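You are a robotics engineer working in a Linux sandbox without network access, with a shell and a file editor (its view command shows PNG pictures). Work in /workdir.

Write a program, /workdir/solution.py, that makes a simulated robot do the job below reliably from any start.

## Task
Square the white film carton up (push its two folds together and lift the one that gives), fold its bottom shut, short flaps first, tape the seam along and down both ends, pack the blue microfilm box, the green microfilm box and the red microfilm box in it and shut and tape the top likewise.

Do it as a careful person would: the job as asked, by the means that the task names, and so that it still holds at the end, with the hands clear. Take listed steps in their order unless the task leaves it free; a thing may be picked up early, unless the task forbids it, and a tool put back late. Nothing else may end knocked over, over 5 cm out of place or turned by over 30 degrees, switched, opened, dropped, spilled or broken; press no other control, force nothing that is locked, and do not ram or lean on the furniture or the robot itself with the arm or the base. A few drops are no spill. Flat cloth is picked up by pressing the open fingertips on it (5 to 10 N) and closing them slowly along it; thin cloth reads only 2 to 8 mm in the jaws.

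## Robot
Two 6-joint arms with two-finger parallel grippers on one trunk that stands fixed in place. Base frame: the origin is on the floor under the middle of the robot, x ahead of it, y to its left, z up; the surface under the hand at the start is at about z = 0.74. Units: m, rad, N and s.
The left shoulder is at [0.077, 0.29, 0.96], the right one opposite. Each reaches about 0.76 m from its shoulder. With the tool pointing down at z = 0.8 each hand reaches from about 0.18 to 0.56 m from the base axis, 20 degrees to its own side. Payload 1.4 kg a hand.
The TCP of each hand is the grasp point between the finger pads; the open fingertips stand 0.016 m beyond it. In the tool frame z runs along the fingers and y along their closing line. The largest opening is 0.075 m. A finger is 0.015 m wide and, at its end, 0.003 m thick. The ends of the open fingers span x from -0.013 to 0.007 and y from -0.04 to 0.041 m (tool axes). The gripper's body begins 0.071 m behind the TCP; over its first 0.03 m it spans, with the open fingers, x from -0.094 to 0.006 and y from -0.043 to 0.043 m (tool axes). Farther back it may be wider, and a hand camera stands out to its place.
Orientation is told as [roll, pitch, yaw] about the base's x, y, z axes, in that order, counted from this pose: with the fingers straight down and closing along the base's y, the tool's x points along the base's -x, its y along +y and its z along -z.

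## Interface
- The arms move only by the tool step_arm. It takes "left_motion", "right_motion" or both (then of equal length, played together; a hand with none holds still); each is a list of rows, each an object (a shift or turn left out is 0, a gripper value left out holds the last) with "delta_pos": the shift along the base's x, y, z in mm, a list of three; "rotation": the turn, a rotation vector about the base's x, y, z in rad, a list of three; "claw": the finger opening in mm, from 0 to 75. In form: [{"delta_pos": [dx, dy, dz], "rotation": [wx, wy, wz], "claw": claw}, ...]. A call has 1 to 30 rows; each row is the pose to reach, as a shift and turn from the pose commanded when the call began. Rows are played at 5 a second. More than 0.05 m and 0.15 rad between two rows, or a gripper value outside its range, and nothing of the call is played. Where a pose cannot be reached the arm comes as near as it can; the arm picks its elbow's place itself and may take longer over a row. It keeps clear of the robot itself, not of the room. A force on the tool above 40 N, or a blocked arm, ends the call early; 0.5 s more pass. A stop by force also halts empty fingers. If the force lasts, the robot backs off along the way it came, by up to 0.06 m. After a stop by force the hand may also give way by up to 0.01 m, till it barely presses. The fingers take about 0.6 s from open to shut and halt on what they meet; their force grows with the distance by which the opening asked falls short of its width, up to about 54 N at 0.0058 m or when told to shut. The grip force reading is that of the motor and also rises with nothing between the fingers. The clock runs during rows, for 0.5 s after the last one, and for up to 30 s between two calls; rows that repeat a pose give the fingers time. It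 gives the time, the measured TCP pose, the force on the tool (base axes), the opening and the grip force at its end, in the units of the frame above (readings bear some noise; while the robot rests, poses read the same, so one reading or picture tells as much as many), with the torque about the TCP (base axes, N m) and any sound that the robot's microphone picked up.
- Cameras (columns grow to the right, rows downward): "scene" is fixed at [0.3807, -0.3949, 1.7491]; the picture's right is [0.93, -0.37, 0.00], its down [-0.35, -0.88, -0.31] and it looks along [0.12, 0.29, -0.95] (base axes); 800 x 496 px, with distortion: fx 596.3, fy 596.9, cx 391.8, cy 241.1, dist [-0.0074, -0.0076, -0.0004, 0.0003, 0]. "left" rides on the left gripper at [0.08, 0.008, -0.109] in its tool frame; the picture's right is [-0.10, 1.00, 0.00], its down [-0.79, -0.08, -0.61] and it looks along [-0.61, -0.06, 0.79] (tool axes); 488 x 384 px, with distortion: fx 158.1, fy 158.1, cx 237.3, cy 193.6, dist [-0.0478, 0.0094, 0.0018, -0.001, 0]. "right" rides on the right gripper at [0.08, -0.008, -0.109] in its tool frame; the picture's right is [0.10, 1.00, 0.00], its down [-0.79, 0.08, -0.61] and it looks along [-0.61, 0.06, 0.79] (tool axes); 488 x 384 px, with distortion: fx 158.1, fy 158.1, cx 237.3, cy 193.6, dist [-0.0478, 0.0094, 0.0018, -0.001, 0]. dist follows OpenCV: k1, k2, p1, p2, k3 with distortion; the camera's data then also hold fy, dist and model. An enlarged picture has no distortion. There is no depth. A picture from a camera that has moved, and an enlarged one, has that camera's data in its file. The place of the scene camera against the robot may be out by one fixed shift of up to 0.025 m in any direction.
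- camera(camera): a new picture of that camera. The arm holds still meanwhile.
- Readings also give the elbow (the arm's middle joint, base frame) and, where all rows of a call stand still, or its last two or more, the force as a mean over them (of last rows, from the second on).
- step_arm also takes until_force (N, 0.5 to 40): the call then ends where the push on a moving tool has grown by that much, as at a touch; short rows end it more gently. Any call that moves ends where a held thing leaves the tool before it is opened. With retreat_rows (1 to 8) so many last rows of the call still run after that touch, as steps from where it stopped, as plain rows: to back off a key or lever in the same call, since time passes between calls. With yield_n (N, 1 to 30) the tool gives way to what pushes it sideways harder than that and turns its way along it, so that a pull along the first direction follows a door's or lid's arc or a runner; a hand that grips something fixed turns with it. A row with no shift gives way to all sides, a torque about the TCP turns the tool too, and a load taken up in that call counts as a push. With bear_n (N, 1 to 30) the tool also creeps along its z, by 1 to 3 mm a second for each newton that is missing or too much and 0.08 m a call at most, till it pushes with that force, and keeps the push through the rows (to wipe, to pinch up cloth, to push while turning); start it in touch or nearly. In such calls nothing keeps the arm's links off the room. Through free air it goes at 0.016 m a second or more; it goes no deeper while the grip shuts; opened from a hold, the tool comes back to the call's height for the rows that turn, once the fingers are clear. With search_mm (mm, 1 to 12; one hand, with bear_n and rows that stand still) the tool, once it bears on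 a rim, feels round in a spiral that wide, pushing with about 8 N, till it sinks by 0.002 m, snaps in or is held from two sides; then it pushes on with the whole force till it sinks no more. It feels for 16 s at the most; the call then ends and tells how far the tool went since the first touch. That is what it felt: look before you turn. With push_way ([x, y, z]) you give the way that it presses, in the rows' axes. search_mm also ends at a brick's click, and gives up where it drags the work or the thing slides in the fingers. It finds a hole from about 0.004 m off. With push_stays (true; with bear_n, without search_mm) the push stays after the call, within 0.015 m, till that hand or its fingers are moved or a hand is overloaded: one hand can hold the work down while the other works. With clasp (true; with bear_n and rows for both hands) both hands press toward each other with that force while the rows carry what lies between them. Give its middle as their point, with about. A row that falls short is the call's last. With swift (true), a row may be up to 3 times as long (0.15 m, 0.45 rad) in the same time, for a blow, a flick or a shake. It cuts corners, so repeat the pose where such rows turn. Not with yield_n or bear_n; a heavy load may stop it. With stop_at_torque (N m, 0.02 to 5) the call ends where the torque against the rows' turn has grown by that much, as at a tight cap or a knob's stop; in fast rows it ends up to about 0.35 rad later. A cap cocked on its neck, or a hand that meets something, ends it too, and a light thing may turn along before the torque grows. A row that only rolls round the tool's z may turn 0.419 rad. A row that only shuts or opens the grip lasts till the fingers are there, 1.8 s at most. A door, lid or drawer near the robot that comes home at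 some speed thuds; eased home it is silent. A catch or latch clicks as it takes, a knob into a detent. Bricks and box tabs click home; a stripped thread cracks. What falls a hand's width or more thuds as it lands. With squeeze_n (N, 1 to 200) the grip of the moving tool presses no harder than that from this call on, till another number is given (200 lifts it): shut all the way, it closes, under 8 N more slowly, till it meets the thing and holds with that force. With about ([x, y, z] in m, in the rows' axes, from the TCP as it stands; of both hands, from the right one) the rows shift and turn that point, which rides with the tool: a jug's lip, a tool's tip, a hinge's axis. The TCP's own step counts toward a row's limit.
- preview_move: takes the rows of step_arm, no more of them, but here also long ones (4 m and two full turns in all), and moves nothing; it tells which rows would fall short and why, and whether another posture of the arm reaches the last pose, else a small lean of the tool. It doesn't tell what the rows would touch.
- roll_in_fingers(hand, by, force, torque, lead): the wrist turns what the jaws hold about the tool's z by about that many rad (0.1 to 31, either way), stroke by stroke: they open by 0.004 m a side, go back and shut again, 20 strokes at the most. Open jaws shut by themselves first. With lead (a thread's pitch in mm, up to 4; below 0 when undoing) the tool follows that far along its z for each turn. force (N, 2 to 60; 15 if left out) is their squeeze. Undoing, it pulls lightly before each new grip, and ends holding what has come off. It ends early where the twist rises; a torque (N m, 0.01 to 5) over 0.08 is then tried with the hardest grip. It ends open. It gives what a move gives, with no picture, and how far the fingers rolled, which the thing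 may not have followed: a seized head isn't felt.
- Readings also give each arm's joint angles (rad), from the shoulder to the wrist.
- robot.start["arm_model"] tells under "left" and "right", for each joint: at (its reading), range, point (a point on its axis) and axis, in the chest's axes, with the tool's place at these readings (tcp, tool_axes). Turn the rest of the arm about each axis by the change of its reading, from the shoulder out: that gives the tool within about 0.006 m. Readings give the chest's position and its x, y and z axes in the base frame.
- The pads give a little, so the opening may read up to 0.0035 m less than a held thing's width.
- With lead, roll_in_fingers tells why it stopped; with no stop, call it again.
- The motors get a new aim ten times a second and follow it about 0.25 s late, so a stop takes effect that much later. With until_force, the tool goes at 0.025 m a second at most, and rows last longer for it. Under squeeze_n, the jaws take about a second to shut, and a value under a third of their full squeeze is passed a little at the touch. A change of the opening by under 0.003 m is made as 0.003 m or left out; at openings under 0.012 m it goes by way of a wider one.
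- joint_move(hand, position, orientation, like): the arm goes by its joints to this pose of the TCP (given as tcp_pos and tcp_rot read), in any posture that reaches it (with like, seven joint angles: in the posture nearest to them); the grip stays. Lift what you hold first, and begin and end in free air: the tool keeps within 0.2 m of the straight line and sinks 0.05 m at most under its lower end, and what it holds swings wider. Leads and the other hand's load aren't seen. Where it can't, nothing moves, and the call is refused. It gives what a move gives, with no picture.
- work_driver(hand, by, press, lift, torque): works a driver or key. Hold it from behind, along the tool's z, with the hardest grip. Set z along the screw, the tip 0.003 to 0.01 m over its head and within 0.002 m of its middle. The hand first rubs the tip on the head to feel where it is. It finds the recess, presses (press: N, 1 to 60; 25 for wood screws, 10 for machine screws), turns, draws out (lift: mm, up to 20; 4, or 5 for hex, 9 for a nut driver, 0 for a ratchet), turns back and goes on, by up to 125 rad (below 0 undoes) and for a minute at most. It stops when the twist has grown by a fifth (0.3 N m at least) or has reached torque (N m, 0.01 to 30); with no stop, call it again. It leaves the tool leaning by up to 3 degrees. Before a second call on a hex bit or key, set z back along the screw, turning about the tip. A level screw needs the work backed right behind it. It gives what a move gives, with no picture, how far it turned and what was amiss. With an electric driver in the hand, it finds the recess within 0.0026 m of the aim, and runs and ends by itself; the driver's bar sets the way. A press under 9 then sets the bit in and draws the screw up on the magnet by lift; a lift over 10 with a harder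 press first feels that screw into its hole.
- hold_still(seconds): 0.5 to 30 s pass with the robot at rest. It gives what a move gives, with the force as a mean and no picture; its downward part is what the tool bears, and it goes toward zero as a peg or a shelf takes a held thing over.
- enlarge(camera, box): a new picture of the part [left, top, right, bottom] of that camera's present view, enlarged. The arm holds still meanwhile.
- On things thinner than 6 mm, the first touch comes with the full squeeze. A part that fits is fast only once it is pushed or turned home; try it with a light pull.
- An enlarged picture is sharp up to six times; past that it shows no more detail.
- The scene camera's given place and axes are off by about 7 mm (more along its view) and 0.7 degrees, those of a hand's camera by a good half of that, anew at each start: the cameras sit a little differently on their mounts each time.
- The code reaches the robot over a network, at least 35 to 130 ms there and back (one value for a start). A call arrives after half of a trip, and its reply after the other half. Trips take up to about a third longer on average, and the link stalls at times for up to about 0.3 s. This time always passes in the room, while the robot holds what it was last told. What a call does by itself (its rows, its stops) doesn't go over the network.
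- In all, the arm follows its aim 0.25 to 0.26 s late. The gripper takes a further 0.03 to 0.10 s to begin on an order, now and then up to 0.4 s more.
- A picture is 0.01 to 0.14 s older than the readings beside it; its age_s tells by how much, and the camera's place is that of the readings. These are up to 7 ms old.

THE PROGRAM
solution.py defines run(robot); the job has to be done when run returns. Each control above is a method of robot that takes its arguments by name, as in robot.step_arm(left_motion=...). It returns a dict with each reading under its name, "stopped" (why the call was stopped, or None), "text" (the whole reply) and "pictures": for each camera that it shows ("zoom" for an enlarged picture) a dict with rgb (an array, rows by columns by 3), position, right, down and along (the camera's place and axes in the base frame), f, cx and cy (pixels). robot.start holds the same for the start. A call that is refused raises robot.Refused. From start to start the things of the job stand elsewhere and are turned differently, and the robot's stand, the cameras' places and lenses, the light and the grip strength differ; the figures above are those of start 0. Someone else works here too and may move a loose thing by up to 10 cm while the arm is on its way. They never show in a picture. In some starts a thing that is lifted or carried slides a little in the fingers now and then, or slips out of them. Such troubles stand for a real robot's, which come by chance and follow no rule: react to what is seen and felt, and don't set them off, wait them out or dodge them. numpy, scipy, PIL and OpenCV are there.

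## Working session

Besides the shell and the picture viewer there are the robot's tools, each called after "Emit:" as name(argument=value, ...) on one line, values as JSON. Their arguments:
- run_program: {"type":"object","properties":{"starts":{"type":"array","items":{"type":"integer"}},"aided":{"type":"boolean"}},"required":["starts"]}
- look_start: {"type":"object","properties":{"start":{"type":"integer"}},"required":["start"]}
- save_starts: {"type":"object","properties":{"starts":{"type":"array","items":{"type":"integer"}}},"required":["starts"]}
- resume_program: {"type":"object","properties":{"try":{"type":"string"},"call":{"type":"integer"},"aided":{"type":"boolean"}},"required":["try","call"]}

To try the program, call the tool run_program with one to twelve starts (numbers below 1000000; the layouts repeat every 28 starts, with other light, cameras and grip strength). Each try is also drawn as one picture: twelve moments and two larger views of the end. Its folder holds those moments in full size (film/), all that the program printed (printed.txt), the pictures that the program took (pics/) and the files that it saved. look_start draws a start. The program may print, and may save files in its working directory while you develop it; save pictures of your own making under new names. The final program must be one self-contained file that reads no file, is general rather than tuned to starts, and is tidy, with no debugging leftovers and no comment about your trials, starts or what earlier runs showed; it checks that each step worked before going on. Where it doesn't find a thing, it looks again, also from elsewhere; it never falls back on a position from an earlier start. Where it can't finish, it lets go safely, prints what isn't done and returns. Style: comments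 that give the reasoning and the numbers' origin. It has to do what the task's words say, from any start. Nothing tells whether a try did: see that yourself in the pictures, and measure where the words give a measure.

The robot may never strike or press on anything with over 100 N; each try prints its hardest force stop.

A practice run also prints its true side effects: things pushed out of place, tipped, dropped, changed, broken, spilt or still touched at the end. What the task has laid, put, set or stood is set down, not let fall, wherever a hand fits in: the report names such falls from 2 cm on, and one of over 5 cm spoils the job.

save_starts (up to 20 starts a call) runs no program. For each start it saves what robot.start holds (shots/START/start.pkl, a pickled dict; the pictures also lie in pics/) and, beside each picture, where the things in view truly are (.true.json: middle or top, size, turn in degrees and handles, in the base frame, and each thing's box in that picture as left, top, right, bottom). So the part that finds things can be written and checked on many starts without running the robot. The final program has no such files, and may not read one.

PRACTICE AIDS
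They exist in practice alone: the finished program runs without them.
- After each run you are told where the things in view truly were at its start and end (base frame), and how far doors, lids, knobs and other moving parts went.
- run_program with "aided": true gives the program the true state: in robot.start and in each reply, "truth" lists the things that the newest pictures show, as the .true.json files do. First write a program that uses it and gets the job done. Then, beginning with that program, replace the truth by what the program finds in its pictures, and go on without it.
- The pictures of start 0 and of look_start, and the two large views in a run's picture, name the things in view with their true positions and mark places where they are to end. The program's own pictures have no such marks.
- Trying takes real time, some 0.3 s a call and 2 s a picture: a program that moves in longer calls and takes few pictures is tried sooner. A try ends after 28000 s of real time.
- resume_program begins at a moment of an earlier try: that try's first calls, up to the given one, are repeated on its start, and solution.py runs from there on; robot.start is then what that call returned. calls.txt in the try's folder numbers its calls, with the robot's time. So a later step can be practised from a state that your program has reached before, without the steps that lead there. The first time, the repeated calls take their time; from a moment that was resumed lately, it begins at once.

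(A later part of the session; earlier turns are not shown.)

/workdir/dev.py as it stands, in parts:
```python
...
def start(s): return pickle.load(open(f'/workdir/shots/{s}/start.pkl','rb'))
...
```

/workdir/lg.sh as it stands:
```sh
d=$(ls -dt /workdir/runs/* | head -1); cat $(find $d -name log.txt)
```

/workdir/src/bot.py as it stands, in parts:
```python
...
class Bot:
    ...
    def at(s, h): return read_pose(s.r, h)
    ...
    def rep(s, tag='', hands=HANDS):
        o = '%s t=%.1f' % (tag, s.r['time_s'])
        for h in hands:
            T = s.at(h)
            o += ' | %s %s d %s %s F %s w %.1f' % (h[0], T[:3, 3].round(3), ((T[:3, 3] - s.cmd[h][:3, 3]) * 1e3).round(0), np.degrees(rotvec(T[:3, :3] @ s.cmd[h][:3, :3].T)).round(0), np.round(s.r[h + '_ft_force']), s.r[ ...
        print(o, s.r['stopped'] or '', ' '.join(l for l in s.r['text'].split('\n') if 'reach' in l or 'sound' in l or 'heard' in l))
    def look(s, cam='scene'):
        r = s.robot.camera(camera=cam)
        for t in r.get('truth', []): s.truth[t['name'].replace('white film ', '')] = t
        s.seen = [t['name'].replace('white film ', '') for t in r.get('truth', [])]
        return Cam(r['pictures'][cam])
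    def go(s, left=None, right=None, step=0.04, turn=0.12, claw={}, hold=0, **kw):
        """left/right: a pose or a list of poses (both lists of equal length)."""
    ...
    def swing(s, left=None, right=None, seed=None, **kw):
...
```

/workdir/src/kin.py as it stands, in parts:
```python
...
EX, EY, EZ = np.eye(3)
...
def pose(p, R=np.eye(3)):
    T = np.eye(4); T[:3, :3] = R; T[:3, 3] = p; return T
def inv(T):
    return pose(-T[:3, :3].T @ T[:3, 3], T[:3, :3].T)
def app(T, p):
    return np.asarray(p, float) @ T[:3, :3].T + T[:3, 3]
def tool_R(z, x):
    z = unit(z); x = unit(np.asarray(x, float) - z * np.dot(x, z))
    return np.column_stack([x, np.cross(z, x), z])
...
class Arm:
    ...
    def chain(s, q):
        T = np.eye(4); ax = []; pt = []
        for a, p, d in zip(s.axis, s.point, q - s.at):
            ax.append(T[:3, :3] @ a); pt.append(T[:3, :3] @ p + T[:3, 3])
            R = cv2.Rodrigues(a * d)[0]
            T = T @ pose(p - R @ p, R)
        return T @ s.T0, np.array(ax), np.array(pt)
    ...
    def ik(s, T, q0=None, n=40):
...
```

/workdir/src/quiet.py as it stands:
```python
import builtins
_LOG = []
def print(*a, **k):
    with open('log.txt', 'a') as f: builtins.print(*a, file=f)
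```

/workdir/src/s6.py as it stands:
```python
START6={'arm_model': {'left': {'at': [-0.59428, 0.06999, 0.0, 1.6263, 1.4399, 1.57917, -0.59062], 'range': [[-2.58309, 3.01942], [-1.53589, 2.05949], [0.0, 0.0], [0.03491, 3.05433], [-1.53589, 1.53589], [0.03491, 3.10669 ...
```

```bash
cd /workdir && cat e7.py && cat src/bot.py
```

```text
def run(robot):
    b=Bot(robot,START6)
    T=b.cmd['left'].copy(); T[2,3]+=0.04; T[0,3]-=0.02; b.go(left=T); b.cmd['left']=b.at('left'); b.cmd['right']=b.at('right')
    b.look(); t=b.truth['carton']; y=np.radians(t['yaw']); c=np.array(t['centre']); c[2]=0.74
    u=np.array([np.cos(y),np.sin(y),0]); v=np.cross(EZ,u)
    P=lambda a,bb,z: c+u*a+v*bb+EZ*z
    def F(tag):
        b.look(); b2=b.seen; b.look('right'); o=tag
        for n in sorted(set(b2+b.seen)):
            t=b.truth[n]
            if 'bottom' in n or n=='carton left wall': o+=' %s=%.1f'%(n.split()[1][:2]+n.split()[2][0],t['now'])
        print(o,b.truth['carton']['centre'],b.truth['carton']['yaw'],b.r['time_s'])
    RL=tool_R([0.45,-0.45,-0.77],[-1,0.6,0])
    b.go(left=pose([0.29,0.0,0.85],b.cmd['left'][:3,:3])); b.swing(left=pose([0.3,0.1,1.0],RL))
    b.swing(left=tip_pose(P(-0.04,0.0,0.22),RL),claw={'left':50}); b.go(left=tip_pose(P(-0.04,0.0,0.168),RL),step=0.01); b.rep(); F('pin')
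    RR=tool_R(v*0.6-u*0.45-EZ*0.6,-EZ)
    def arc(d,r=0.065):
        a=np.radians(d); return tip_pose(P(0.12-r*np.sin(a)+0.008*np.cos(a),-0.0545-r*np.cos(a)-0.008*np.sin(a),0.07),tool_R(-u*np.interp(d,[0,90,140],[0.7,0.15,0.0])+v*np.interp(d,[0,90,140],[0.1,0.7,0.8])-EZ*0.65,-EZ-v))
    b.go(right=pose([0.45,-0.35,0.88],b.cmd['right'][:3,:3])); b.swing(right=arc(-30)); b.rep()
    cur=-30
    def sweep(d):
        nonlocal cur
        b.go(right=[arc(x) for x in np.linspace(cur,d,int(abs(d-cur)/10)+2)[1:]]); cur=d
    for d,t in ((45,10),(90,0),(90,15),(115,15),(135,3),(135,15)):
        sweep(d)
        if t: b.r=robot.hold_still(seconds=t)
        F('bent %d %d'%(d,t)); sweep(d-75); F('   off')
    b.r=robot.hold_still(seconds=30); F('30 s later')
HANDS = ('left', 'right')
def between(A, B, f):
    w = rotvec(B[:3, :3] @ A[:3, :3].T)
    return pose(A[:3, 3] + f * (B[:3, 3] - A[:3, 3]), cv2.Rodrigues(w * f)[0] @ A[:3, :3])
def gap(A, B):
    return np.linalg.norm(A[:3, 3] - B[:3, 3]), np.linalg.norm(rotvec(B[:3, :3] @ A[:3, :3].T))
class Bot:
    def __init__(s, robot, start=None):
        s.robot = robot; s.r = robot.start
        s.arm = {h: Arm(start or robot.start, h) for h in HANDS}
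        s.cmd = {h: read_pose(s.r, h) for h in HANDS}
        s.truth = {}
    def at(s, h): return read_pose(s.r, h)
    def q(s, h): return np.array(s.r[h + '_joint angles'])[IDX]
    def rep(s, tag='', hands=HANDS):
        o = '%s t=%.1f' % (tag, s.r['time_s'])
        for h in hands:
            T = s.at(h)
            o += ' | %s %s d %s %s F %s w %.1f' % (h[0], T[:3, 3].round(3), ((T[:3, 3] - s.cmd[h][:3, 3]) * 1e3).round(0), np.degrees(rotvec(T[:3, :3] @ s.cmd[h][:3, :3].T)).round(0), np.round(s.r[h + '_ft_force']), s.r[h + '_width'] * 1e3)
        print(o, s.r['stopped'] or '', ' '.join(l for l in s.r['text'].split('\n') if 'reach' in l or 'sound' in l or 'heard' in l))
    def look(s, cam='scene'):
        r = s.robot.camera(camera=cam)
        for t in r.get('truth', []): s.truth[t['name'].replace('white film ', '')] = t
        s.seen = [t['name'].replace('white film ', '') for t in r.get('truth', [])]
        return Cam(r['pictures'][cam])
    def go(s, left=None, right=None, step=0.04, turn=0.12, claw={}, hold=0, **kw):
        """left/right: a pose or a list of poses (both lists of equal length)."""
        way = {h: [s.cmd[h]] + (list(T) if isinstance(T, list) else [T]) for h, T in (('left', left), ('right', right)) if T is not None}
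        for h in claw:
            if h not in way: way[h] = [s.cmd[h]] * (len(next(iter(way.values()))) if way else 2)
        rows = {h: [] for h in way}
        for k in range(len(next(iter(way.values()))) - 1):
            n = max([1] + [math.ceil(max(gap(w[k], w[k + 1])[0] / step, gap(w[k], w[k + 1])[1] / turn) - 1e-6) for w in way.values()])
            for h, w in way.items(): rows[h] += [between(w[k], w[k + 1], (i + 1) / n) for i in range(n)]
        for h in rows:
            rows[h] += [rows[h][-1]] * hold
            q = s.q(h)
            for i, T in enumerate(rows[h]):
                q, e = s.arm[h].ik(T, q)
                if e > 0.002: print('UNREACHABLE', h, i, len(rows[h]), T[:3, 3], q, e); break
        N = len(next(iter(rows.values())))
        for a in range(0, N, 30):
            m = {}
            for h in rows:
                C = s.cmd[h]
                m[h + '_motion'] = [dict(delta_pos=((T[:3, 3] - C[:3, 3]) * 1e3).tolist(), rotation=rotvec(T[:3, :3] @ C[:3, :3].T).tolist(), **({'claw': claw[h]} if h in claw else {})) for T in rows[h][a:a + 30]]
            s.r = s.robot.step_arm(**m, **kw)
            if s.r['stopped'] or 'out of reach' in s.r['text']:
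                for h in rows: s.cmd[h] = s.at(h)
                print('STOP', s.r['stopped'], [l for l in s.r['text'].split('\n') if 'reach' in l])
                return False
            for h in rows: s.cmd[h] = rows[h][a:a + 30][-1]
        return True
    def swing(s, left=None, right=None, seed=None, **kw):
        way = {}
        for h, T in (('left', left), ('right', right)):
            if T is None: continue
            A = s.arm[h]; q0 = A.ik(s.cmd[h], s.q(h))[0]
            q1, e = A.ik(T, q0)
            for k in (-1.5, 0, 1.5):
                if e > 0.002: q1, e = A.ik(T, np.array([0.3, 0.6, 1.5, 0.5, 1.57, k]))
            if e > 0.002: print('NO IK', h, T[:3, 3], q1, e)
            way[h] = (q0, q1)
        n = max(math.ceil(max(np.abs(b - a).max() / 0.1, gap(s.cmd[h], s.arm[h].fk(b))[0] / 0.035, gap(s.cmd[h], s.arm[h].fk(b))[1] / 0.1)) for h, (a, b) in way.items())
        return s.go(**{h: [s.arm[h].fk(a + (b - a) * (i + 1) / n) for i in range(n)] for h, (a, b) in way.items()}, **{'step': 0.049, 'turn': 0.149, **kw})
    def settle(s, h, T, n=2):
        for _ in range(n):
            A = s.at(h); C = s.cmd[h]
            s.go(**{h: pose(C[:3, 3] + T[:3, 3] - A[:3, 3], T[:3, :3] @ A[:3, :3].T @ C[:3, :3])})
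    def state(s, tag='', cam='scene'):
        s.look(cam); o = tag
        for n in s.seen:
            t = s.truth[n]
            if 'now' in t: o += ' %s=%.1f' % (''.join(w[:2] for w in n.split()[1:]).replace('fl', ''), t['now'])
            elif n in ('carton', 'red tape gun'): o += ' %s %s y%.0f t%.0f' % (n[-3:], t['centre'], t['yaw'], t['tilt'])
        print(o)
def tip_pose(p, R, tip=(0, 0, 0.016)):
    return pose(np.asarray(p, float) - R @ np.array(tip), R)
```

Emit:
resume_program(try="016_start6", call=77, aided=true)

```text
start 6: the program ran to its end; ended at 301 s after 54 calls; force stops 0; side effects: film carton back is still touched; picture: runs/017_start6/film.png
truly, at the start (base frame, m): white film carton middle [0.49, -0.115, 0.742], turned -90.0 degrees; blue microfilm box middle [0.371, 0.161, 0.789], turned 64.0 degrees; white film carton inside top [0.438, -0.115, 0.828], turned -90.0 degrees; green microfilm box middle [0.546, 0.168, 0.789], turned 91.0 degrees; red microfilm box middle [0.665, 0.073, 0.789], turned 20.0 degrees; white film carton left bottom flap middle [0.393, -0.08, 0.749], turned to 0.0 degrees (shut 90.0, open 0.0); white film carton front bottom flap middle [0.389, -0.115, 0.742], turned to 0.0 degrees (shut 90.0, open 0.0); white film carton back bottom flap middle [0.389, -0.285, 0.752], turned to 0.0 degrees (shut 90.0, open 0.0); white film carton left wall middle [0.49, -0.08, 0.749], turned to 2.0 degrees (shut 90.0, open 0.0); white film carton back wall middle [0.49, -0.285, 0.752], turned to 178.0 degrees (shut 90.0, open 0.0); white film carton left top flap middle [0.587, -0.08, 0.749], turned to 0.0 degrees (shut 90.0, open 0.0); white film carton front top flap middle [0.591, -0.115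, 0.742], turned to 0.0 degrees (shut 90.0, open 0.0)
truly, at the end (base frame, m): white film carton middle [0.551, -0.044, 0.742], turned -97.0 degrees; blue microfilm box middle [0.371, 0.173, 0.789], turned 64.0 degrees; green microfilm box middle [0.545, 0.192, 0.789], turned 94.0 degrees; red microfilm box middle [0.662, 0.168, 0.76], turned -5.0 degrees; white film carton right bottom flap middle [0.441, -0.133, 0.827], turned to 1.5 degrees (shut 90.0, open 0.0); white film carton back wall middle [0.555, -0.007, 0.911], turned to 77.3 degrees (shut 90.0, open 0.0); white film carton back bottom flap middle [0.455, 0.006, 0.912], turned to -0.6 degrees (shut 90.0, open 0.0); white film carton right wall middle [0.537, -0.146, 0.827], turned to 102.7 degrees (shut 90.0, open 0.0); white film carton back top flap middle [0.656, -0.02, 0.912], turned to -1.0 degrees (shut 90.0, open 0.0); white film carton front bottom flap middle [0.45, -0.031, 0.742], turned to 0.0 degrees (shut 90.0, open 0.0); white film carton left wall middle [0.569, 0.095, 0.826], turned to 102.7 degrees (shut 90.0, open 0.0); white film carton left bottom flap middle [0.472, 0.107, 0.826], turned to 1.1 degrees (shut 90.0, open 0.0); white film carton right top flap middle [0.634, -0.159, 0.827], turned to -0.0 degrees (shut 90.0, open 0.0); white film carton left top flap middle [0.665, 0.082, 0.826], turned to 1.1 degrees (shut 90.0, open 0.0); white film carton front top flap middle [0.651, -0.057, 0.743], turned to 1.0 degrees (shut 90.0, open 0.0); red tape gun middle [0.474, -0.551, 0.769], turned 10.0 degrees
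truly, parts that move: white film carton left bottom flap turns from 90 (shut) to 0 (open) degrees: 0 at the start, 0 to 3 on the way, 1.1 at the end; white film carton front bottom flap turns from 90 (shut) to 0 (open) degrees: 0 at the start, -0.2 to 0 on the way, 0 at the end; white film carton back bottom flap turns from 90 (shut) to 0 (open) degrees: 0 at the start, -0.7 to 0 on the way, -0.6 at the end; white film carton left wall turns from 90 (shut) to 0 (open) degrees: 2 at the start, 2 to 135 on the way, 102.7 at the end; white film carton back wall turns from 90 (shut) to 0 (open) degrees: 178 at the start, 45 to 178 on the way, 77.3 at the end; white film carton left top flap turns from 90 (shut) to 0 (open) degrees: 0 at the start, 0 to 2.4 on the way, 1.1 at the end; white film carton front top flap turns from 90 (shut) to 0 (open) degrees: 0 at the start, 0 to 1.2 on the way, 1 at the end; white film carton right wall turns from 90 (shut) to 0 (open) degrees: 85.9 at the start, 26.9 to 135 on the way, 102.7 at the end
```

```bash
cd /workdir && sh lg.sh
```

```text
 t=173.5 | l [ 0.509 -0.046  0.935] d [  4. -12.  15.] [-4. -2. -1.] F [-0. -2.  8.] w 49.3 | r [ 0.495 -0.412  0.82 ] d [-0.  0. -0.] [ 0.  0. -0.] F [-1.  0.  0.] w 0.0  
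pin bab=-0.7 frb=0.0 leb=1.3 lew=87.7 rib=-0.0 [0.516, -0.081, 0.742] -85.0 173.5
 t=177.2 | l [ 0.509 -0.046  0.935] d [  4. -12.  15.] [-4. -2. -1.] F [-1. -1.  7.] w 49.3 | r [ 0.423 -0.263  0.819] d [ 0. -2. -2.] [-1. -0. -0.] F [-0. -0.  2.] w 0.0  
bent 45 10 bab=-0.7 frb=0.0 leb=1.3 lew=91.7 rib=8.9 [0.526, -0.068, 0.742] -93.0 190.1
   off bab=-0.7 frb=0.0 leb=1.3 lew=89.2 rib=1.4 [0.524, -0.067, 0.742] -93.0 192.6
bent 90 0 bab=-0.6 frb=0.0 leb=1.2 lew=98.4 rib=8.0 [0.54, -0.051, 0.742] -97.0 196.0
   off bab=-0.6 frb=0.0 leb=1.2 lew=96.3 rib=1.5 [0.539, -0.051, 0.742] -98.0 198.6
bent 90 15 bab=-0.6 frb=0.0 leb=1.2 lew=97.5 rib=7.7 [0.542, -0.049, 0.742] -98.0 216.7
   off bab=-0.6 frb=0.0 leb=1.2 lew=96.4 rib=1.5 [0.541, -0.049, 0.742] -98.0 219.3
bent 115 15 bab=-0.6 frb=0.0 leb=1.2 lew=101.9 rib=5.0 [0.549, -0.045, 0.742] -98.0 238.1
   off bab=-0.6 frb=0.0 leb=1.2 lew=100.8 rib=1.5 [0.548, -0.045, 0.742] -98.0 240.5
bent 135 3 bab=-0.6 frb=0.0 leb=1.2 lew=102.9 rib=4.0 [0.55, -0.044, 0.742] -98.0 246.9
   off bab=-0.6 frb=0.0 leb=1.2 lew=102.4 rib=1.5 [0.55, -0.044, 0.742] -98.0 249.4
bent 135 15 bab=-0.6 frb=0.0 leb=1.2 lew=103.1 rib=3.9 [0.551, -0.044, 0.742] -97.0 267.5
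   off bab=-0.6 frb=0.0 leb=1.2 lew=102.9 rib=1.5 [0.551, -0.044, 0.742] -97.0 270.1
30 s later bab=-0.6 frb=0.0 leb=1.1 lew=102.7 rib=1.5 [0.551, -0.044, 0.742] -97.0 300.9
```

View /workdir/runs/017_start6/film.png

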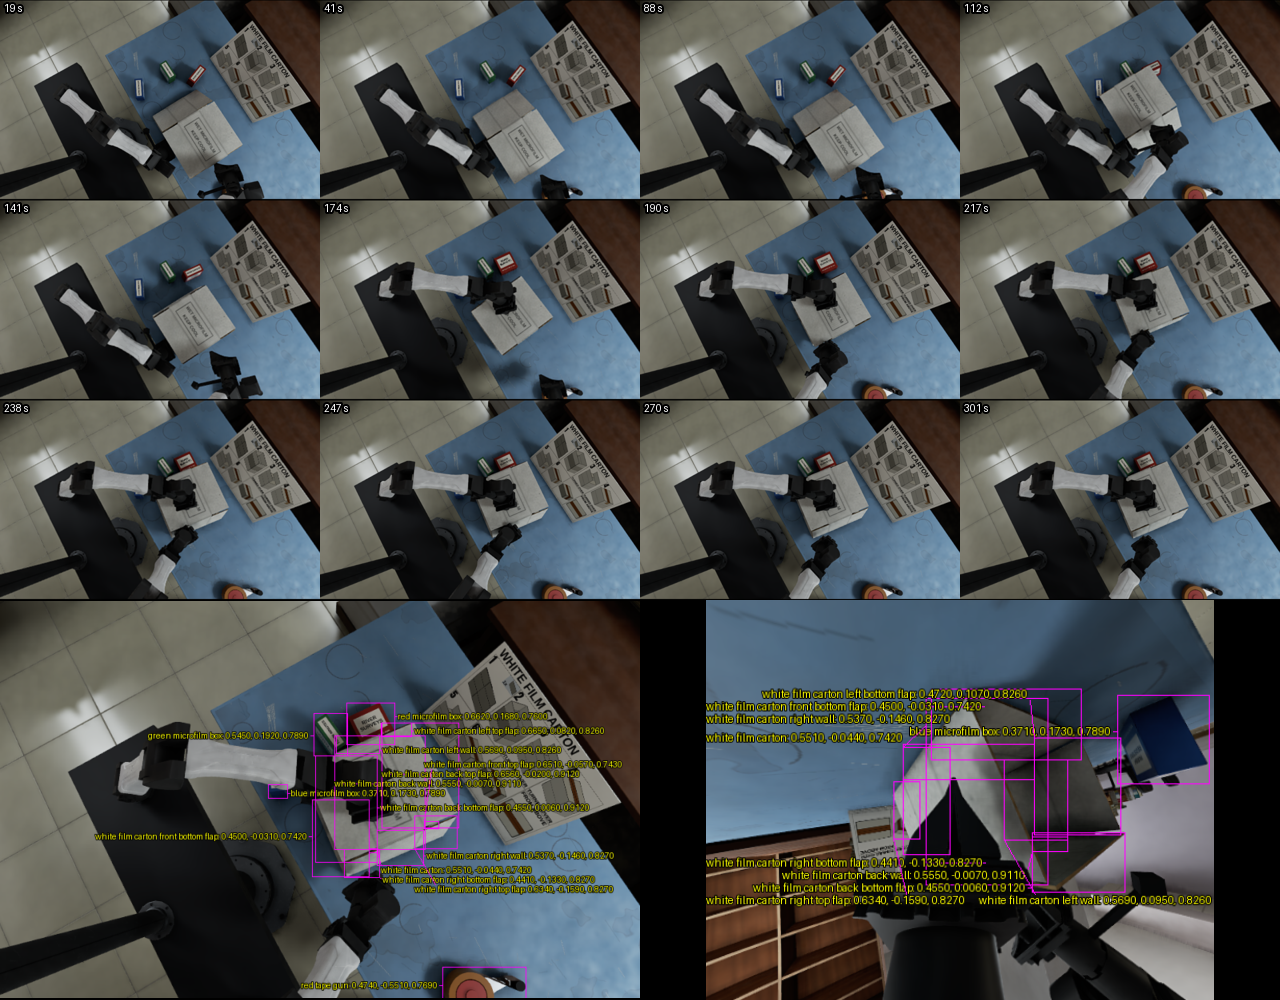

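```bash
cd /workdir && cat src/kin.py && cat src/cam.py && cat mk.sh sh.py dev.py && cat e5.py
```

```text
import numpy as np, cv2, math
from scipy.spatial.transform import Rotation as Rot
np.set_printoptions(precision=4, suppress=True, linewidth=200)
DOWN = np.diag([-1.0, 1.0, -1.0])
EX, EY, EZ = np.eye(3)
def unit(v):
    v = np.asarray(v, float); return v / np.linalg.norm(v)
def rot(axis, a):
    return cv2.Rodrigues(unit(axis) * a)[0]
def rotvec(R):
    return Rot.from_matrix(R).as_rotvec()
def pose(p, R=np.eye(3)):
    T = np.eye(4); T[:3, :3] = R; T[:3, 3] = p; return T
def inv(T):
    return pose(-T[:3, :3].T @ T[:3, 3], T[:3, :3].T)
def app(T, p):
    return np.asarray(p, float) @ T[:3, :3].T + T[:3, 3]
def tool_R(z, x):
    z = unit(z); x = unit(np.asarray(x, float) - z * np.dot(x, z))
    return np.column_stack([x, np.cross(z, x), z])
def read_pose(r, h):
    return pose(r[h + '_tcp_pos'], Rot.from_euler('xyz', r[h + '_tcp_rot']).as_matrix() @ DOWN)
IDX = [0, 1, 3, 4, 5, 6]
class Arm:
    def __init__(s, start, h):
        m = start['arm_model'][h]
        C = pose(start['chest position'], np.array(start['chest axes']).T)
        s.at = np.array(m['at'])[IDX]
        s.axis = np.array([unit(C[:3, :3] @ m['axis'][i]) for i in IDX])
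        s.point = app(C, np.array(m['point'])[IDX])
        s.lo, s.hi = np.array(m['range'])[IDX].T
        A = np.array(m['tool_axes'])
        s.T0 = C @ pose(m['tcp'], tool_R(A[2], A[0]))
    def chain(s, q):
        T = np.eye(4); ax = []; pt = []
        for a, p, d in zip(s.axis, s.point, q - s.at):
            ax.append(T[:3, :3] @ a); pt.append(T[:3, :3] @ p + T[:3, 3])
            R = cv2.Rodrigues(a * d)[0]
            T = T @ pose(p - R @ p, R)
        return T @ s.T0, np.array(ax), np.array(pt)
    def fk(s, q): return s.chain(q)[0]
    def ik(s, T, q0=None, n=40):
        q = (s.at if q0 is None else q0).copy()
        for _ in range(n):
            F, ax, pt = s.chain(q)
            e = np.r_[T[:3, 3] - F[:3, 3], 0.2 * cv2.Rodrigues(T[:3, :3] @ F[:3, :3].T)[0].ravel()]
            if e @ e < 1e-9: break
            J = np.vstack([np.cross(ax, F[:3, 3] - pt).T, 0.2 * ax.T])
            d = np.linalg.solve(J.T @ J + (1e-5 + 0.05 * e @ e) * np.eye(6), J.T @ e)
            q = np.clip(q + d * min(1, 0.5 / np.abs(d).max()), s.lo, s.hi)
        return q, float(np.linalg.norm(e))
class Cam:
    def __init__(s, p):
        s.rgb = p['rgb']; s.pos = np.array(p['position'], float)
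        U, _, V = np.linalg.svd(np.array([p['right'], p['down'], p['along']], float).T)
        s.R = U @ V
        s.K = np.array([[p['f'], 0, p['cx']], [0, p.get('fy', p['f']), p['cy']], [0, 0, 1.0]])
        s.dist = np.array(p.get('dist', np.zeros(5)), float)
    def px(s, P):
        c = (np.asarray(P, float) - s.pos) @ s.R
        x, y = c[..., 0] / c[..., 2], c[..., 1] / c[..., 2]
        k1, k2, p1, p2, _ = s.dist; r = x * x + y * y; g = 1 + k1 * r + k2 * r * r
        return np.stack([s.K[0, 0] * (x * g + 2 * p1 * x * y + p2 * (r + 2 * x * x)) + s.K[0, 2],
                         s.K[1, 1] * (y * g + p1 * (r + 2 * y * y) + 2 * p2 * x * y) + s.K[1, 2]], -1)
    def ray(s, uv):
        uv = np.asarray(uv, float)
        n = cv2.undistortPointsIter(uv.reshape(-1, 1, 2), s.K, s.dist, None, None, (3, 20, 1e-6)).reshape(-1, 2)
        d = np.c_[n, np.ones(len(n))] @ s.R.T
        return (d / np.linalg.norm(d, axis=1, keepdims=True)).reshape(uv.shape[:-1] + (3,))
    def on_z(s, uv, z):
        d = s.ray(uv)
        return s.pos + d * ((z - s.pos[2]) / d[..., 2:3])
cd /workdir; cat src/kin.py src/quiet.py src/cam.py src/bot.py "$@" > solution.py; python3 -m py_compile solution.py
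# usage: sh.py [-r run] [-c cols] [-w width] [-b l,t,r,b] items...   item: call number, or glob word such as scene
import os
if os.path.exists('/workdir/v/a.jpg'): os.remove('/workdir/v/a.jpg')
exec(open('/workdir/dev.py').read())
import argparse
p=argparse.ArgumentParser(); p.add_argument('-r'); p.add_argument('-c',type=int,default=2); p.add_argument('-w',type=int,default=600); p.add_argument('-b'); p.add_argument('-n',type=int); p.add_argument('items',nargs='*')
a=p.parse_args()
d=glob.glob('/workdir/runs/%03d_*'%int(a.r))[0] if a.r else last()
F=[]
key=lambda f:int(os.path.basename(f).split('_')[0])
for i in a.items:
    if i.isdigit(): F+=glob.glob(d+'/pics/%03d_*.png'%int(i))
    elif i=='film': F+=sorted(glob.glob(d+'/film/*.png'))
    else: F+=[f for f in sorted(glob.glob(d+'/pics/*%s*.png'%i),key=key) if key(f)]
if a.n: F=F[-a.n:]
ims=[]
for f in F:
    im=np.array(Image.open(f).convert('RGB'))
    if a.b and ('scene' in f or 'film' in f):
        l,t,r,b=map(int,a.b.split(',')); im=im[t:b,l:r]
    ims.append(im)
mont(ims,'a.jpg',a.c,a.w,[os.path.basename(f)[:-4] for f in F]); print(d,len(F))
import json,pickle,glob,os,sys
from PIL import Image
for f in ['kin','cam']: exec(open(f'/workdir/src/{f}.py').read())
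def loadpic(path):
    path=path.replace('.png','')
    p=json.load(open(path+'.json')); p['rgb']=np.array(Image.open(path+'.png').convert('RGB')); return p
def start(s): return pickle.load(open(f'/workdir/shots/{s}/start.pkl','rb'))
def last(n=0): return sorted(glob.glob('/workdir/runs/*'),key=os.path.getmtime)[-1-n]
def mont(ims,out,cols=3,w=None,labels=None):
    ims=[np.array(Image.open(i).convert('RGB')) if isinstance(i,str) else i for i in ims]
    w=w or ims[0].shape[1]
    ims=[cv2.resize(i,(w,int(i.shape[0]*w/i.shape[1])),interpolation=cv2.INTER_AREA if w<i.shape[1] else cv2.INTER_CUBIC) for i in ims]
    h=max(i.shape[0] for i in ims); R=(len(ims)+cols-1)//cols
    W=np.zeros((R*h,cols*w,3),np.uint8)
    for k,i in enumerate(ims):
        if i.ndim==2: i=np.dstack([i]*3)
        i=i.copy()
        if labels: cv2.putText(i,str(labels[k]),(3,14),0,0.5,(255,255,0),1)
        W[k//cols*h:k//cols*h+i.shape[0],k%cols*w:k%cols*w+w]=i
    Image.fromarray(W).save('/workdir/v/'+out,quality=90)
def run(robot):
    b=Bot(robot)
    c=np.array([0.49,-0.115,0.74]); u=np.array([0,-1.,0]); v=np.array([1.,0,0])
    RL=rot(EY,-0.5)@tool_R(-EZ,-u)
    def RR(t): return rot(v,t)@rot(EY,-0.3)@DOWN
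    pl=c+u*0.02-v*0.1395; pr=c+u*0.293
    TL=lambda p: tip_pose(p,RL,(0,0,0.016))
    TR=lambda p,t: tip_pose(p,RR(t),(0,0.003,0.016))
    b.swing(left=TL(pl+[-0.02,0.1,0.2]),right=TR(pr+[0,0,0.14],0.25),claw={'left':0,'right':0}); b.rep()
    b.go(left=TL(pl+[-0.02,0,0.03]),right=TR(pr+[0,-0.01,0.03],0.25)); b.rep()
    b.go(left=TL(pl+[-0.02,0,0.012]),step=0.01); b.rep()
    b.go(left=TL(pl+[0.008,0,0.012]),step=0.004); b.rep(); b.state()
    b.go(left=TL(pl+[0.010,0,-0.003]),right=TR(pr+[0,-0.01,0.003],0.25),step=0.004); b.rep(); b.state()
    robot.enlarge(camera='left',box=[170,130,310,240])
    hinge=c+u*0.12+v*0.0+EZ*0.003
    def arc(a,r=0.153): return TR(hinge+r*(u*np.cos(a)+EZ*np.sin(a)),0.25+0.3*a)
    b.go(right=arc(0),step=0.004); b.rep(); b.state()
    for a0,a1 in ((0,10),(10,30),(30,60),(60,90)):
        b.go(right=[arc(a) for a in np.radians(np.linspace(a0,a1,7)[1:])]); b.rep(str(a1)); b.state()
    b.look('left')
    T=b.cmd['right'].copy(); T[:3,3]+=u*0.10
    b.go(right=T,step=0.01); b.rep('off'); b.state()
    b.r=robot.hold_still(seconds=5); b.state()
```

```bash
cd /workdir && cat > src/hit.py <<'EOF'
def hand_points(w):
    P = []
    for z in np.arange(0.016, -0.066, -0.007):
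        lo = np.interp(-z, [-0.016, 0.03, 0.06], [-0.006, -0.045, -0.095])
        th = np.interp(-z, [-0.016, 0.009, 0.065], [0.003, 0.007, 0.026])
        for x in np.linspace(lo, 0.007, int((0.007 - lo) / 0.012) + 2):
            for s in (-1, 1): P += [(x, s * w / 2, z, 0), (x, s * (w / 2 + th), z, 0)]
    for x in np.linspace(-0.085, -0.005, 6):
        for y in np.linspace(-0.033, 0.033, 5): P.append((x, y, -0.081, 0.012))
    P += [(-0.044, 0, z, 0.03) for z in (-0.11, -0.13, -0.15)] + [(-0.044, 0, -0.167, 0.036)]
    P += [(x, 0, -0.122, 0.01) for x in (0, 0.02, 0.04, 0.06)] + [(0.087, 0, -0.12, 0.02)]
    return np.array(P)
def arm_points(A, q, w):
    T, ax, pt = A.chain(q)
    H = hand_points(w); H[:, :3] = app(T, H[:, :3])
    L = [np.r_[a + (b - a) * f, r] for a, b, r, n in ((pt[4], pt[3], 0.04, 3), (pt[3], pt[2], 0.04, 8), (pt[2], pt[1], 0.045, 6)) for f in np.linspace(0, 1, n)]
    return np.vstack([H, L])
def box_dist(P, T, half):
    d = np.abs(app(inv(T), P[:, :3])) - half
    return np.linalg.norm(np.maximum(d, 0), axis=1) + np.minimum(d.max(1), 0) - P[:, 3]
def nearest(P, things):
    o = []
    for n, (T, half) in things.items():
        d = box_dist(P, T, half); i = d.argmin(); o.append((round(float(d[i]) * 1e3), n, int(i)))
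    return sorted(o)
def carton_boxes(C, flaps={}):
    """C: frame at the middle of the tube; x = u (length), y = v (to the top), z = front -> back."""
    B = {}
    for n, out, half, hh, along in (('f', -EZ, 0.085, 0.058, 0.12), ('b', EZ, 0.085, 0.058, 0.12), ('l', -EX, 0.12, 0.0545, 0.085), ('r', EX, 0.12, 0.0545, 0.085)):
        side = np.cross(EY, out)
        B[n] = (C @ pose(out * (half + 0.00175), np.column_stack([side, EY, out])), np.array([along, hh, 0.00175]))
        for e, sg in (('B', -1), ('T', 1)):
            a = np.radians(flaps.get(n + e, 0)); d = sg * EY * np.cos(a) - out * np.sin(a); nn = out * np.cos(a) + sg * EY * np.sin(a)
            B[n + e] = (C @ pose(out * half + sg * EY * hh + d * 0.0425 + nn * 0.00175, np.column_stack([np.cross(d, nn), d, nn])), np.array([along, 0.0425, 0.00175]))
    return B
TABLE = {'table': (pose([0.7, 0, 0.69]), np.array([0.5, 1, 0.05]))}
EOF
cat > mk.sh <<'EOF'
cd /workdir; cat src/kin.py src/quiet.py src/cam.py src/bot.py src/hit.py "$@" > solution.py; python3 -m py_compile solution.py
EOF
cat > t1.py <<'EOF'
exec(open('dev.py').read()); exec(open('src/hit.py').read())
S=start(6); A={h:Arm(S,h) for h in ('left','right')}
print(A['right'].lo,A['right'].hi,A['right'].at); print(A['right'].point)
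y=np.radians(-85); c=np.array([0.516,-0.081,0.74]); u=np.array([np.cos(y),np.sin(y),0]); v=np.cross(EZ,u)
C=pose(c+EZ*0.0885,np.column_stack([u,v,EZ]))
def tip_pose(p, R, tip=(0, 0, 0.016)):
    return pose(np.asarray(p, float) - R @ np.array(tip), R)
def sol(h,T):
    best=None
    for k in (0,-1.5,1.5):
      for q0 in ([0.3,0.6,1.5,0.5,1.57,k],[0.5,0.2,1.4,1.4,1.57,k],[0.5,0.2,0.6,-0.5,1.0,k]):
        q,e=A[h].ik(T,np.array(q0))
        if best is None or e<best[1]-1e-4: best=(q,e)
    return best
P=lambda a,bb,z: c+u*a+v*bb+EZ*z
for d in (-20,0,45,90,115,135):
    a=np.radians(d); r=0.065
    p=P(0.12-r*np.sin(a)+0.008*np.cos(a),-0.0545-r*np.cos(a)-0.008*np.sin(a),0.085)
    b=np.radians(np.interp(d,[0,90,140],[60,15,0]))
    for sx in (1,-1):
        z=v*np.cos(b)-u*np.sin(b)-0.1*EZ
        T=tip_pose(p,tool_R(z,sx*np.cross(z,EZ)))
        q,e=sol('right',T)
        print(d,sx,q,round(e,4),nearest(arm_points(A['right'],q,0),{**carton_boxes(C,{'rB':d}),**TABLE})[:3])
for b in (0,20,40,60):
  for sx in (1,-1):
    z=v*np.cos(np.radians(b))+u*np.sin(np.radians(b))
    T=pose(P(-0.09,-0.125,0.1755),tool_R(z,sx*np.cross(z,EZ))); q,e=sol('left',T); print(b,sx,q,e,nearest(arm_points(A['left'],q,0.02),{**carton_boxes(C),**TABLE})[:3])
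EOF
python3 t1.py
```

```text
[-2.5831 -1.5359  0.0349 -1.5359  0.0349 -2.0595] [3.0194 2.0595 3.0543 1.5359 3.1067 2.0595] [0.6924 0.1424 1.5479 1.4509 1.5722 0.6892]
[[ 0.0601 -0.2999  0.9191]
 [ 0.0755 -0.2871  0.96  ]
 [ 0.1043 -0.2632  1.2213]
 [ 0.297  -0.1033  1.2517]
 [ 0.3274 -0.0781  1.1777]
 [ 0.2971 -0.1033  1.1424]]
-20 1 [-0.3394  0.7942  2.627  -1.1015  0.1391 -2.0595] 0.0524 [(-2, 'rB', 1), (41, 'table', 309), (62, 'r', 9)]
-20 -1 [-0.3677  0.8183  2.2074 -0.4874  0.1211  0.607 ] 0.0 [(-1, 'rB', 11), (50, 'table', 280), (60, 'r', 3)]
0 1 [-0.273   0.8709  2.6896 -1.4398  0.1914 -2.0595] 0.0108 [(1, 'rB', 1), (48, 'table', 309), (59, 'r', 9)]
0 -1 [-0.3169  0.837   2.3261 -0.8952  0.1556  0.8799] 0.0 [(1, 'rB', 11), (50, 'table', 305), (60, 'r', 3)]
45 1 [-0.2902  1.0256  2.2834  0.4987  0.0349  2.0595] 0.1588 [(-17, 'table', 319), (59, 'fB', 7), (61, 'rB', 11)]
45 -1 [-0.1012  0.9853  2.662  -1.5359  0.7289  1.4457] 0.0945 [(2, 'table', 280), (22, 'rB', 7), (24, 'fB', 77)]
90 1 [ 0.5794  0.9723  2.7113 -1.5359  1.8056 -1.5396] 0.1365 [(-8, 'table', 3), (-2, 'fB', 28), (50, 'f', 9)]
90 -1 [ 0.2191  0.9669  2.7402 -1.5359  1.437   1.5513] 0.1456 [(-13, 'table', 1), (-2, 'fB', 35), (63, 'f', 3)]
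115 1 [ 0.5946  0.9863  2.5207 -1.5359  1.9469 -1.5289] 0.0841 [(9, 'table', 284), (15, 'rB', 9), (17, 'fB', 207)]
115 -1 [ 0.2852  0.9768  2.6338 -1.5359  1.6373  1.5771] 0.1228 [(-5, 'table', 9), (-2, 'fB', 53), (19, 'f', 3)]
135 1 [ 0.5819  0.9908  2.4025 -1.5359  2.0373 -1.5197] 0.0495 [(2, 'rB', 9), (20, 'fB', 284), (23, 'table', 284)]
135 -1 [ 0.3032  0.9831  2.5525 -1.5359  1.7601  1.5908] 0.1013 [(3, 'f', 9), (4, 'fB', 305), (6, 'table', 9)]
0 1 [ 1.057   0.6951  2.4869 -1.5359  2.7148  1.5712] 0.02031339776306071 [(-2, 'bB', 21), (-2, 'lB', 59), (51, 'b', 1)]
0 -1 [ 1.1492  0.8086  2.1201 -1.358   2.807  -1.5709] 2.0998979944518323e-07 [(8, 'bB', 56), (23, 'lB', 8), (52, 'b', 0)]
20 1 [ 0.8939  0.6603  2.6503 -1.5359  2.203   1.5724] 0.06192199882913186 [(-1, 'lB', 62), (15, 'bB', 105), (62, 'l', 1)]
20 -1 [ 1.1053  0.7225  2.3812 -1.533   2.414  -1.5709] 3.249766869768453e-08 [(8, 'bB', 92), (16, 'lB', 117), (50, 'b', 8)]
40 1 [ 0.6772  0.6551  2.6776 -1.5359  1.6367  1.5706] 0.07025952545458485 [(-1, 'lB', 43), (19, 'bB', 161), (65, 'l', 25)]
40 -1 [ 0.9824  0.6738  2.584  -1.5359  1.9422 -1.5704] 0.043931846480686154 [(3, 'bB', 119), (5, 'lB', 116), (55, 'b', 11)]
60 1 [ 0.49    0.6812  2.5499 -1.5359  1.1005  1.5705] 0.03528637460948193 [(-2, 'lB', 111), (-1, 'bB', 109), (46, 'b', 97)]
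60 -1 [ 0.7831  0.653   2.6857 -1.5359  1.3937 -1.5711] 0.07249367099144967 [(-1, 'lB', 119), (20, 'bB', 167), (71, 'l', 11)]
```

```bash
cd /workdir && cat >> src/hit.py <<'EOF'
def solve(A, T, q0=None):
    best = None
    for s in ([] if q0 is None else [q0]) + [np.array(a + [k]) for k in (0, -1.5, 1.5) for a in ([0.3, 0.6, 1.5, 0.5, 1.57], [0.5, 0.8, 2.2, -0.8, 1.3])]:
        q, e = A.ik(T, s)
        if best is None or e < best[1] - 1e-4: best = (q, e)
        if e < 5e-4: break
    return best
EOF
cat > e8.py <<'EOF'
def run(robot):
    b=Bot(robot,START6)
    T=b.cmd['left'].copy(); T[2,3]+=0.04; T[0,3]-=0.02; b.go(left=T); b.cmd['left']=b.at('left'); b.cmd['right']=b.at('right')
    b.look(); t=b.truth['carton']; y=np.radians(t['yaw']); c=np.array(t['centre']); c[2]=0.74
    u=np.array([np.cos(y),np.sin(y),0]); v=np.cross(EZ,u)
    C=pose(c+EZ*0.0885,np.column_stack([u,v,EZ]))
    P=lambda a,bb,z: c+u*a+v*bb+EZ*z
    def F(tag):
        b.look(); b2=b.seen; b.look('right'); o=tag
        for n in sorted(set(b2+b.seen)):
            t=b.truth[n]
            if 'back bottom' in n or n=='carton left wall': o+=' %s=%.1f'%(n.split()[1][:2]+n.split()[2][0],t['now'])
        print(o,b.truth['carton']['centre'],b.truth['carton']['yaw'],b.r['time_s'],((b.at('right')-b.cmd['right'])[:3,3]*1e3).round())
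    RL=tool_R([0.6,-0.5,-0.65],[-1,0.6,0])
    b.go(left=pose([0.29,0.0,0.85],b.cmd['left'][:3,:3])); b.swing(left=pose([0.3,0.1,1.0],RL))
    b.swing(left=tip_pose(P(-0.07,0.02,0.22),RL),claw={'left':50}); b.go(left=tip_pose(P(-0.07,0.02,0.166),RL),step=0.01); b.rep(); F('pin')
    def arc(d,r=0.07):
        a=np.radians(d); p=np.radians(np.interp(d,[0,90,140],[65,50,38]))
        z=v*np.cos(p)-EZ*np.sin(p)
        return tip_pose(P(0.03,-0.058-r*np.cos(a)-0.006*np.sin(a),0.1735-r*np.sin(a)+0.006*np.cos(a)),tool_R(z,-u))
    for d in (-20,45,90,115,130):
        q,e=solve(b.arm['right'],arc(d)); print(d,q,round(e,4),nearest(arm_points(b.arm['right'],q,0),{**carton_boxes(C,{'bB':d}),**TABLE})[:2])
    b.go(right=pose([0.45,-0.35,0.95],b.cmd['right'][:3,:3])); b.swing(right=pose(arc(-20)[:3,3]+[0,0,0.05],arc(-20)[:3,:3])); b.go(right=arc(-20)); b.rep()
    cur=-20
    def sweep(d):
        nonlocal cur
        b.go(right=[arc(x) for x in np.linspace(cur,d,int(abs(d-cur)/10)+2)[1:]]); cur=d
    for d,t in ((45,10),(90,0),(90,15),(110,15),(130,3),(130,15)):
        sweep(d)
        if t: b.r=robot.hold_still(seconds=t)
        F('bent %d %d'%(d,t)); sweep(max(-20,d-85)); F('   off')
    b.r=robot.hold_still(seconds=30); F('30 s later')
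EOF
sh mk.sh src/s6.py e8.py
```

```text
(no output)
```

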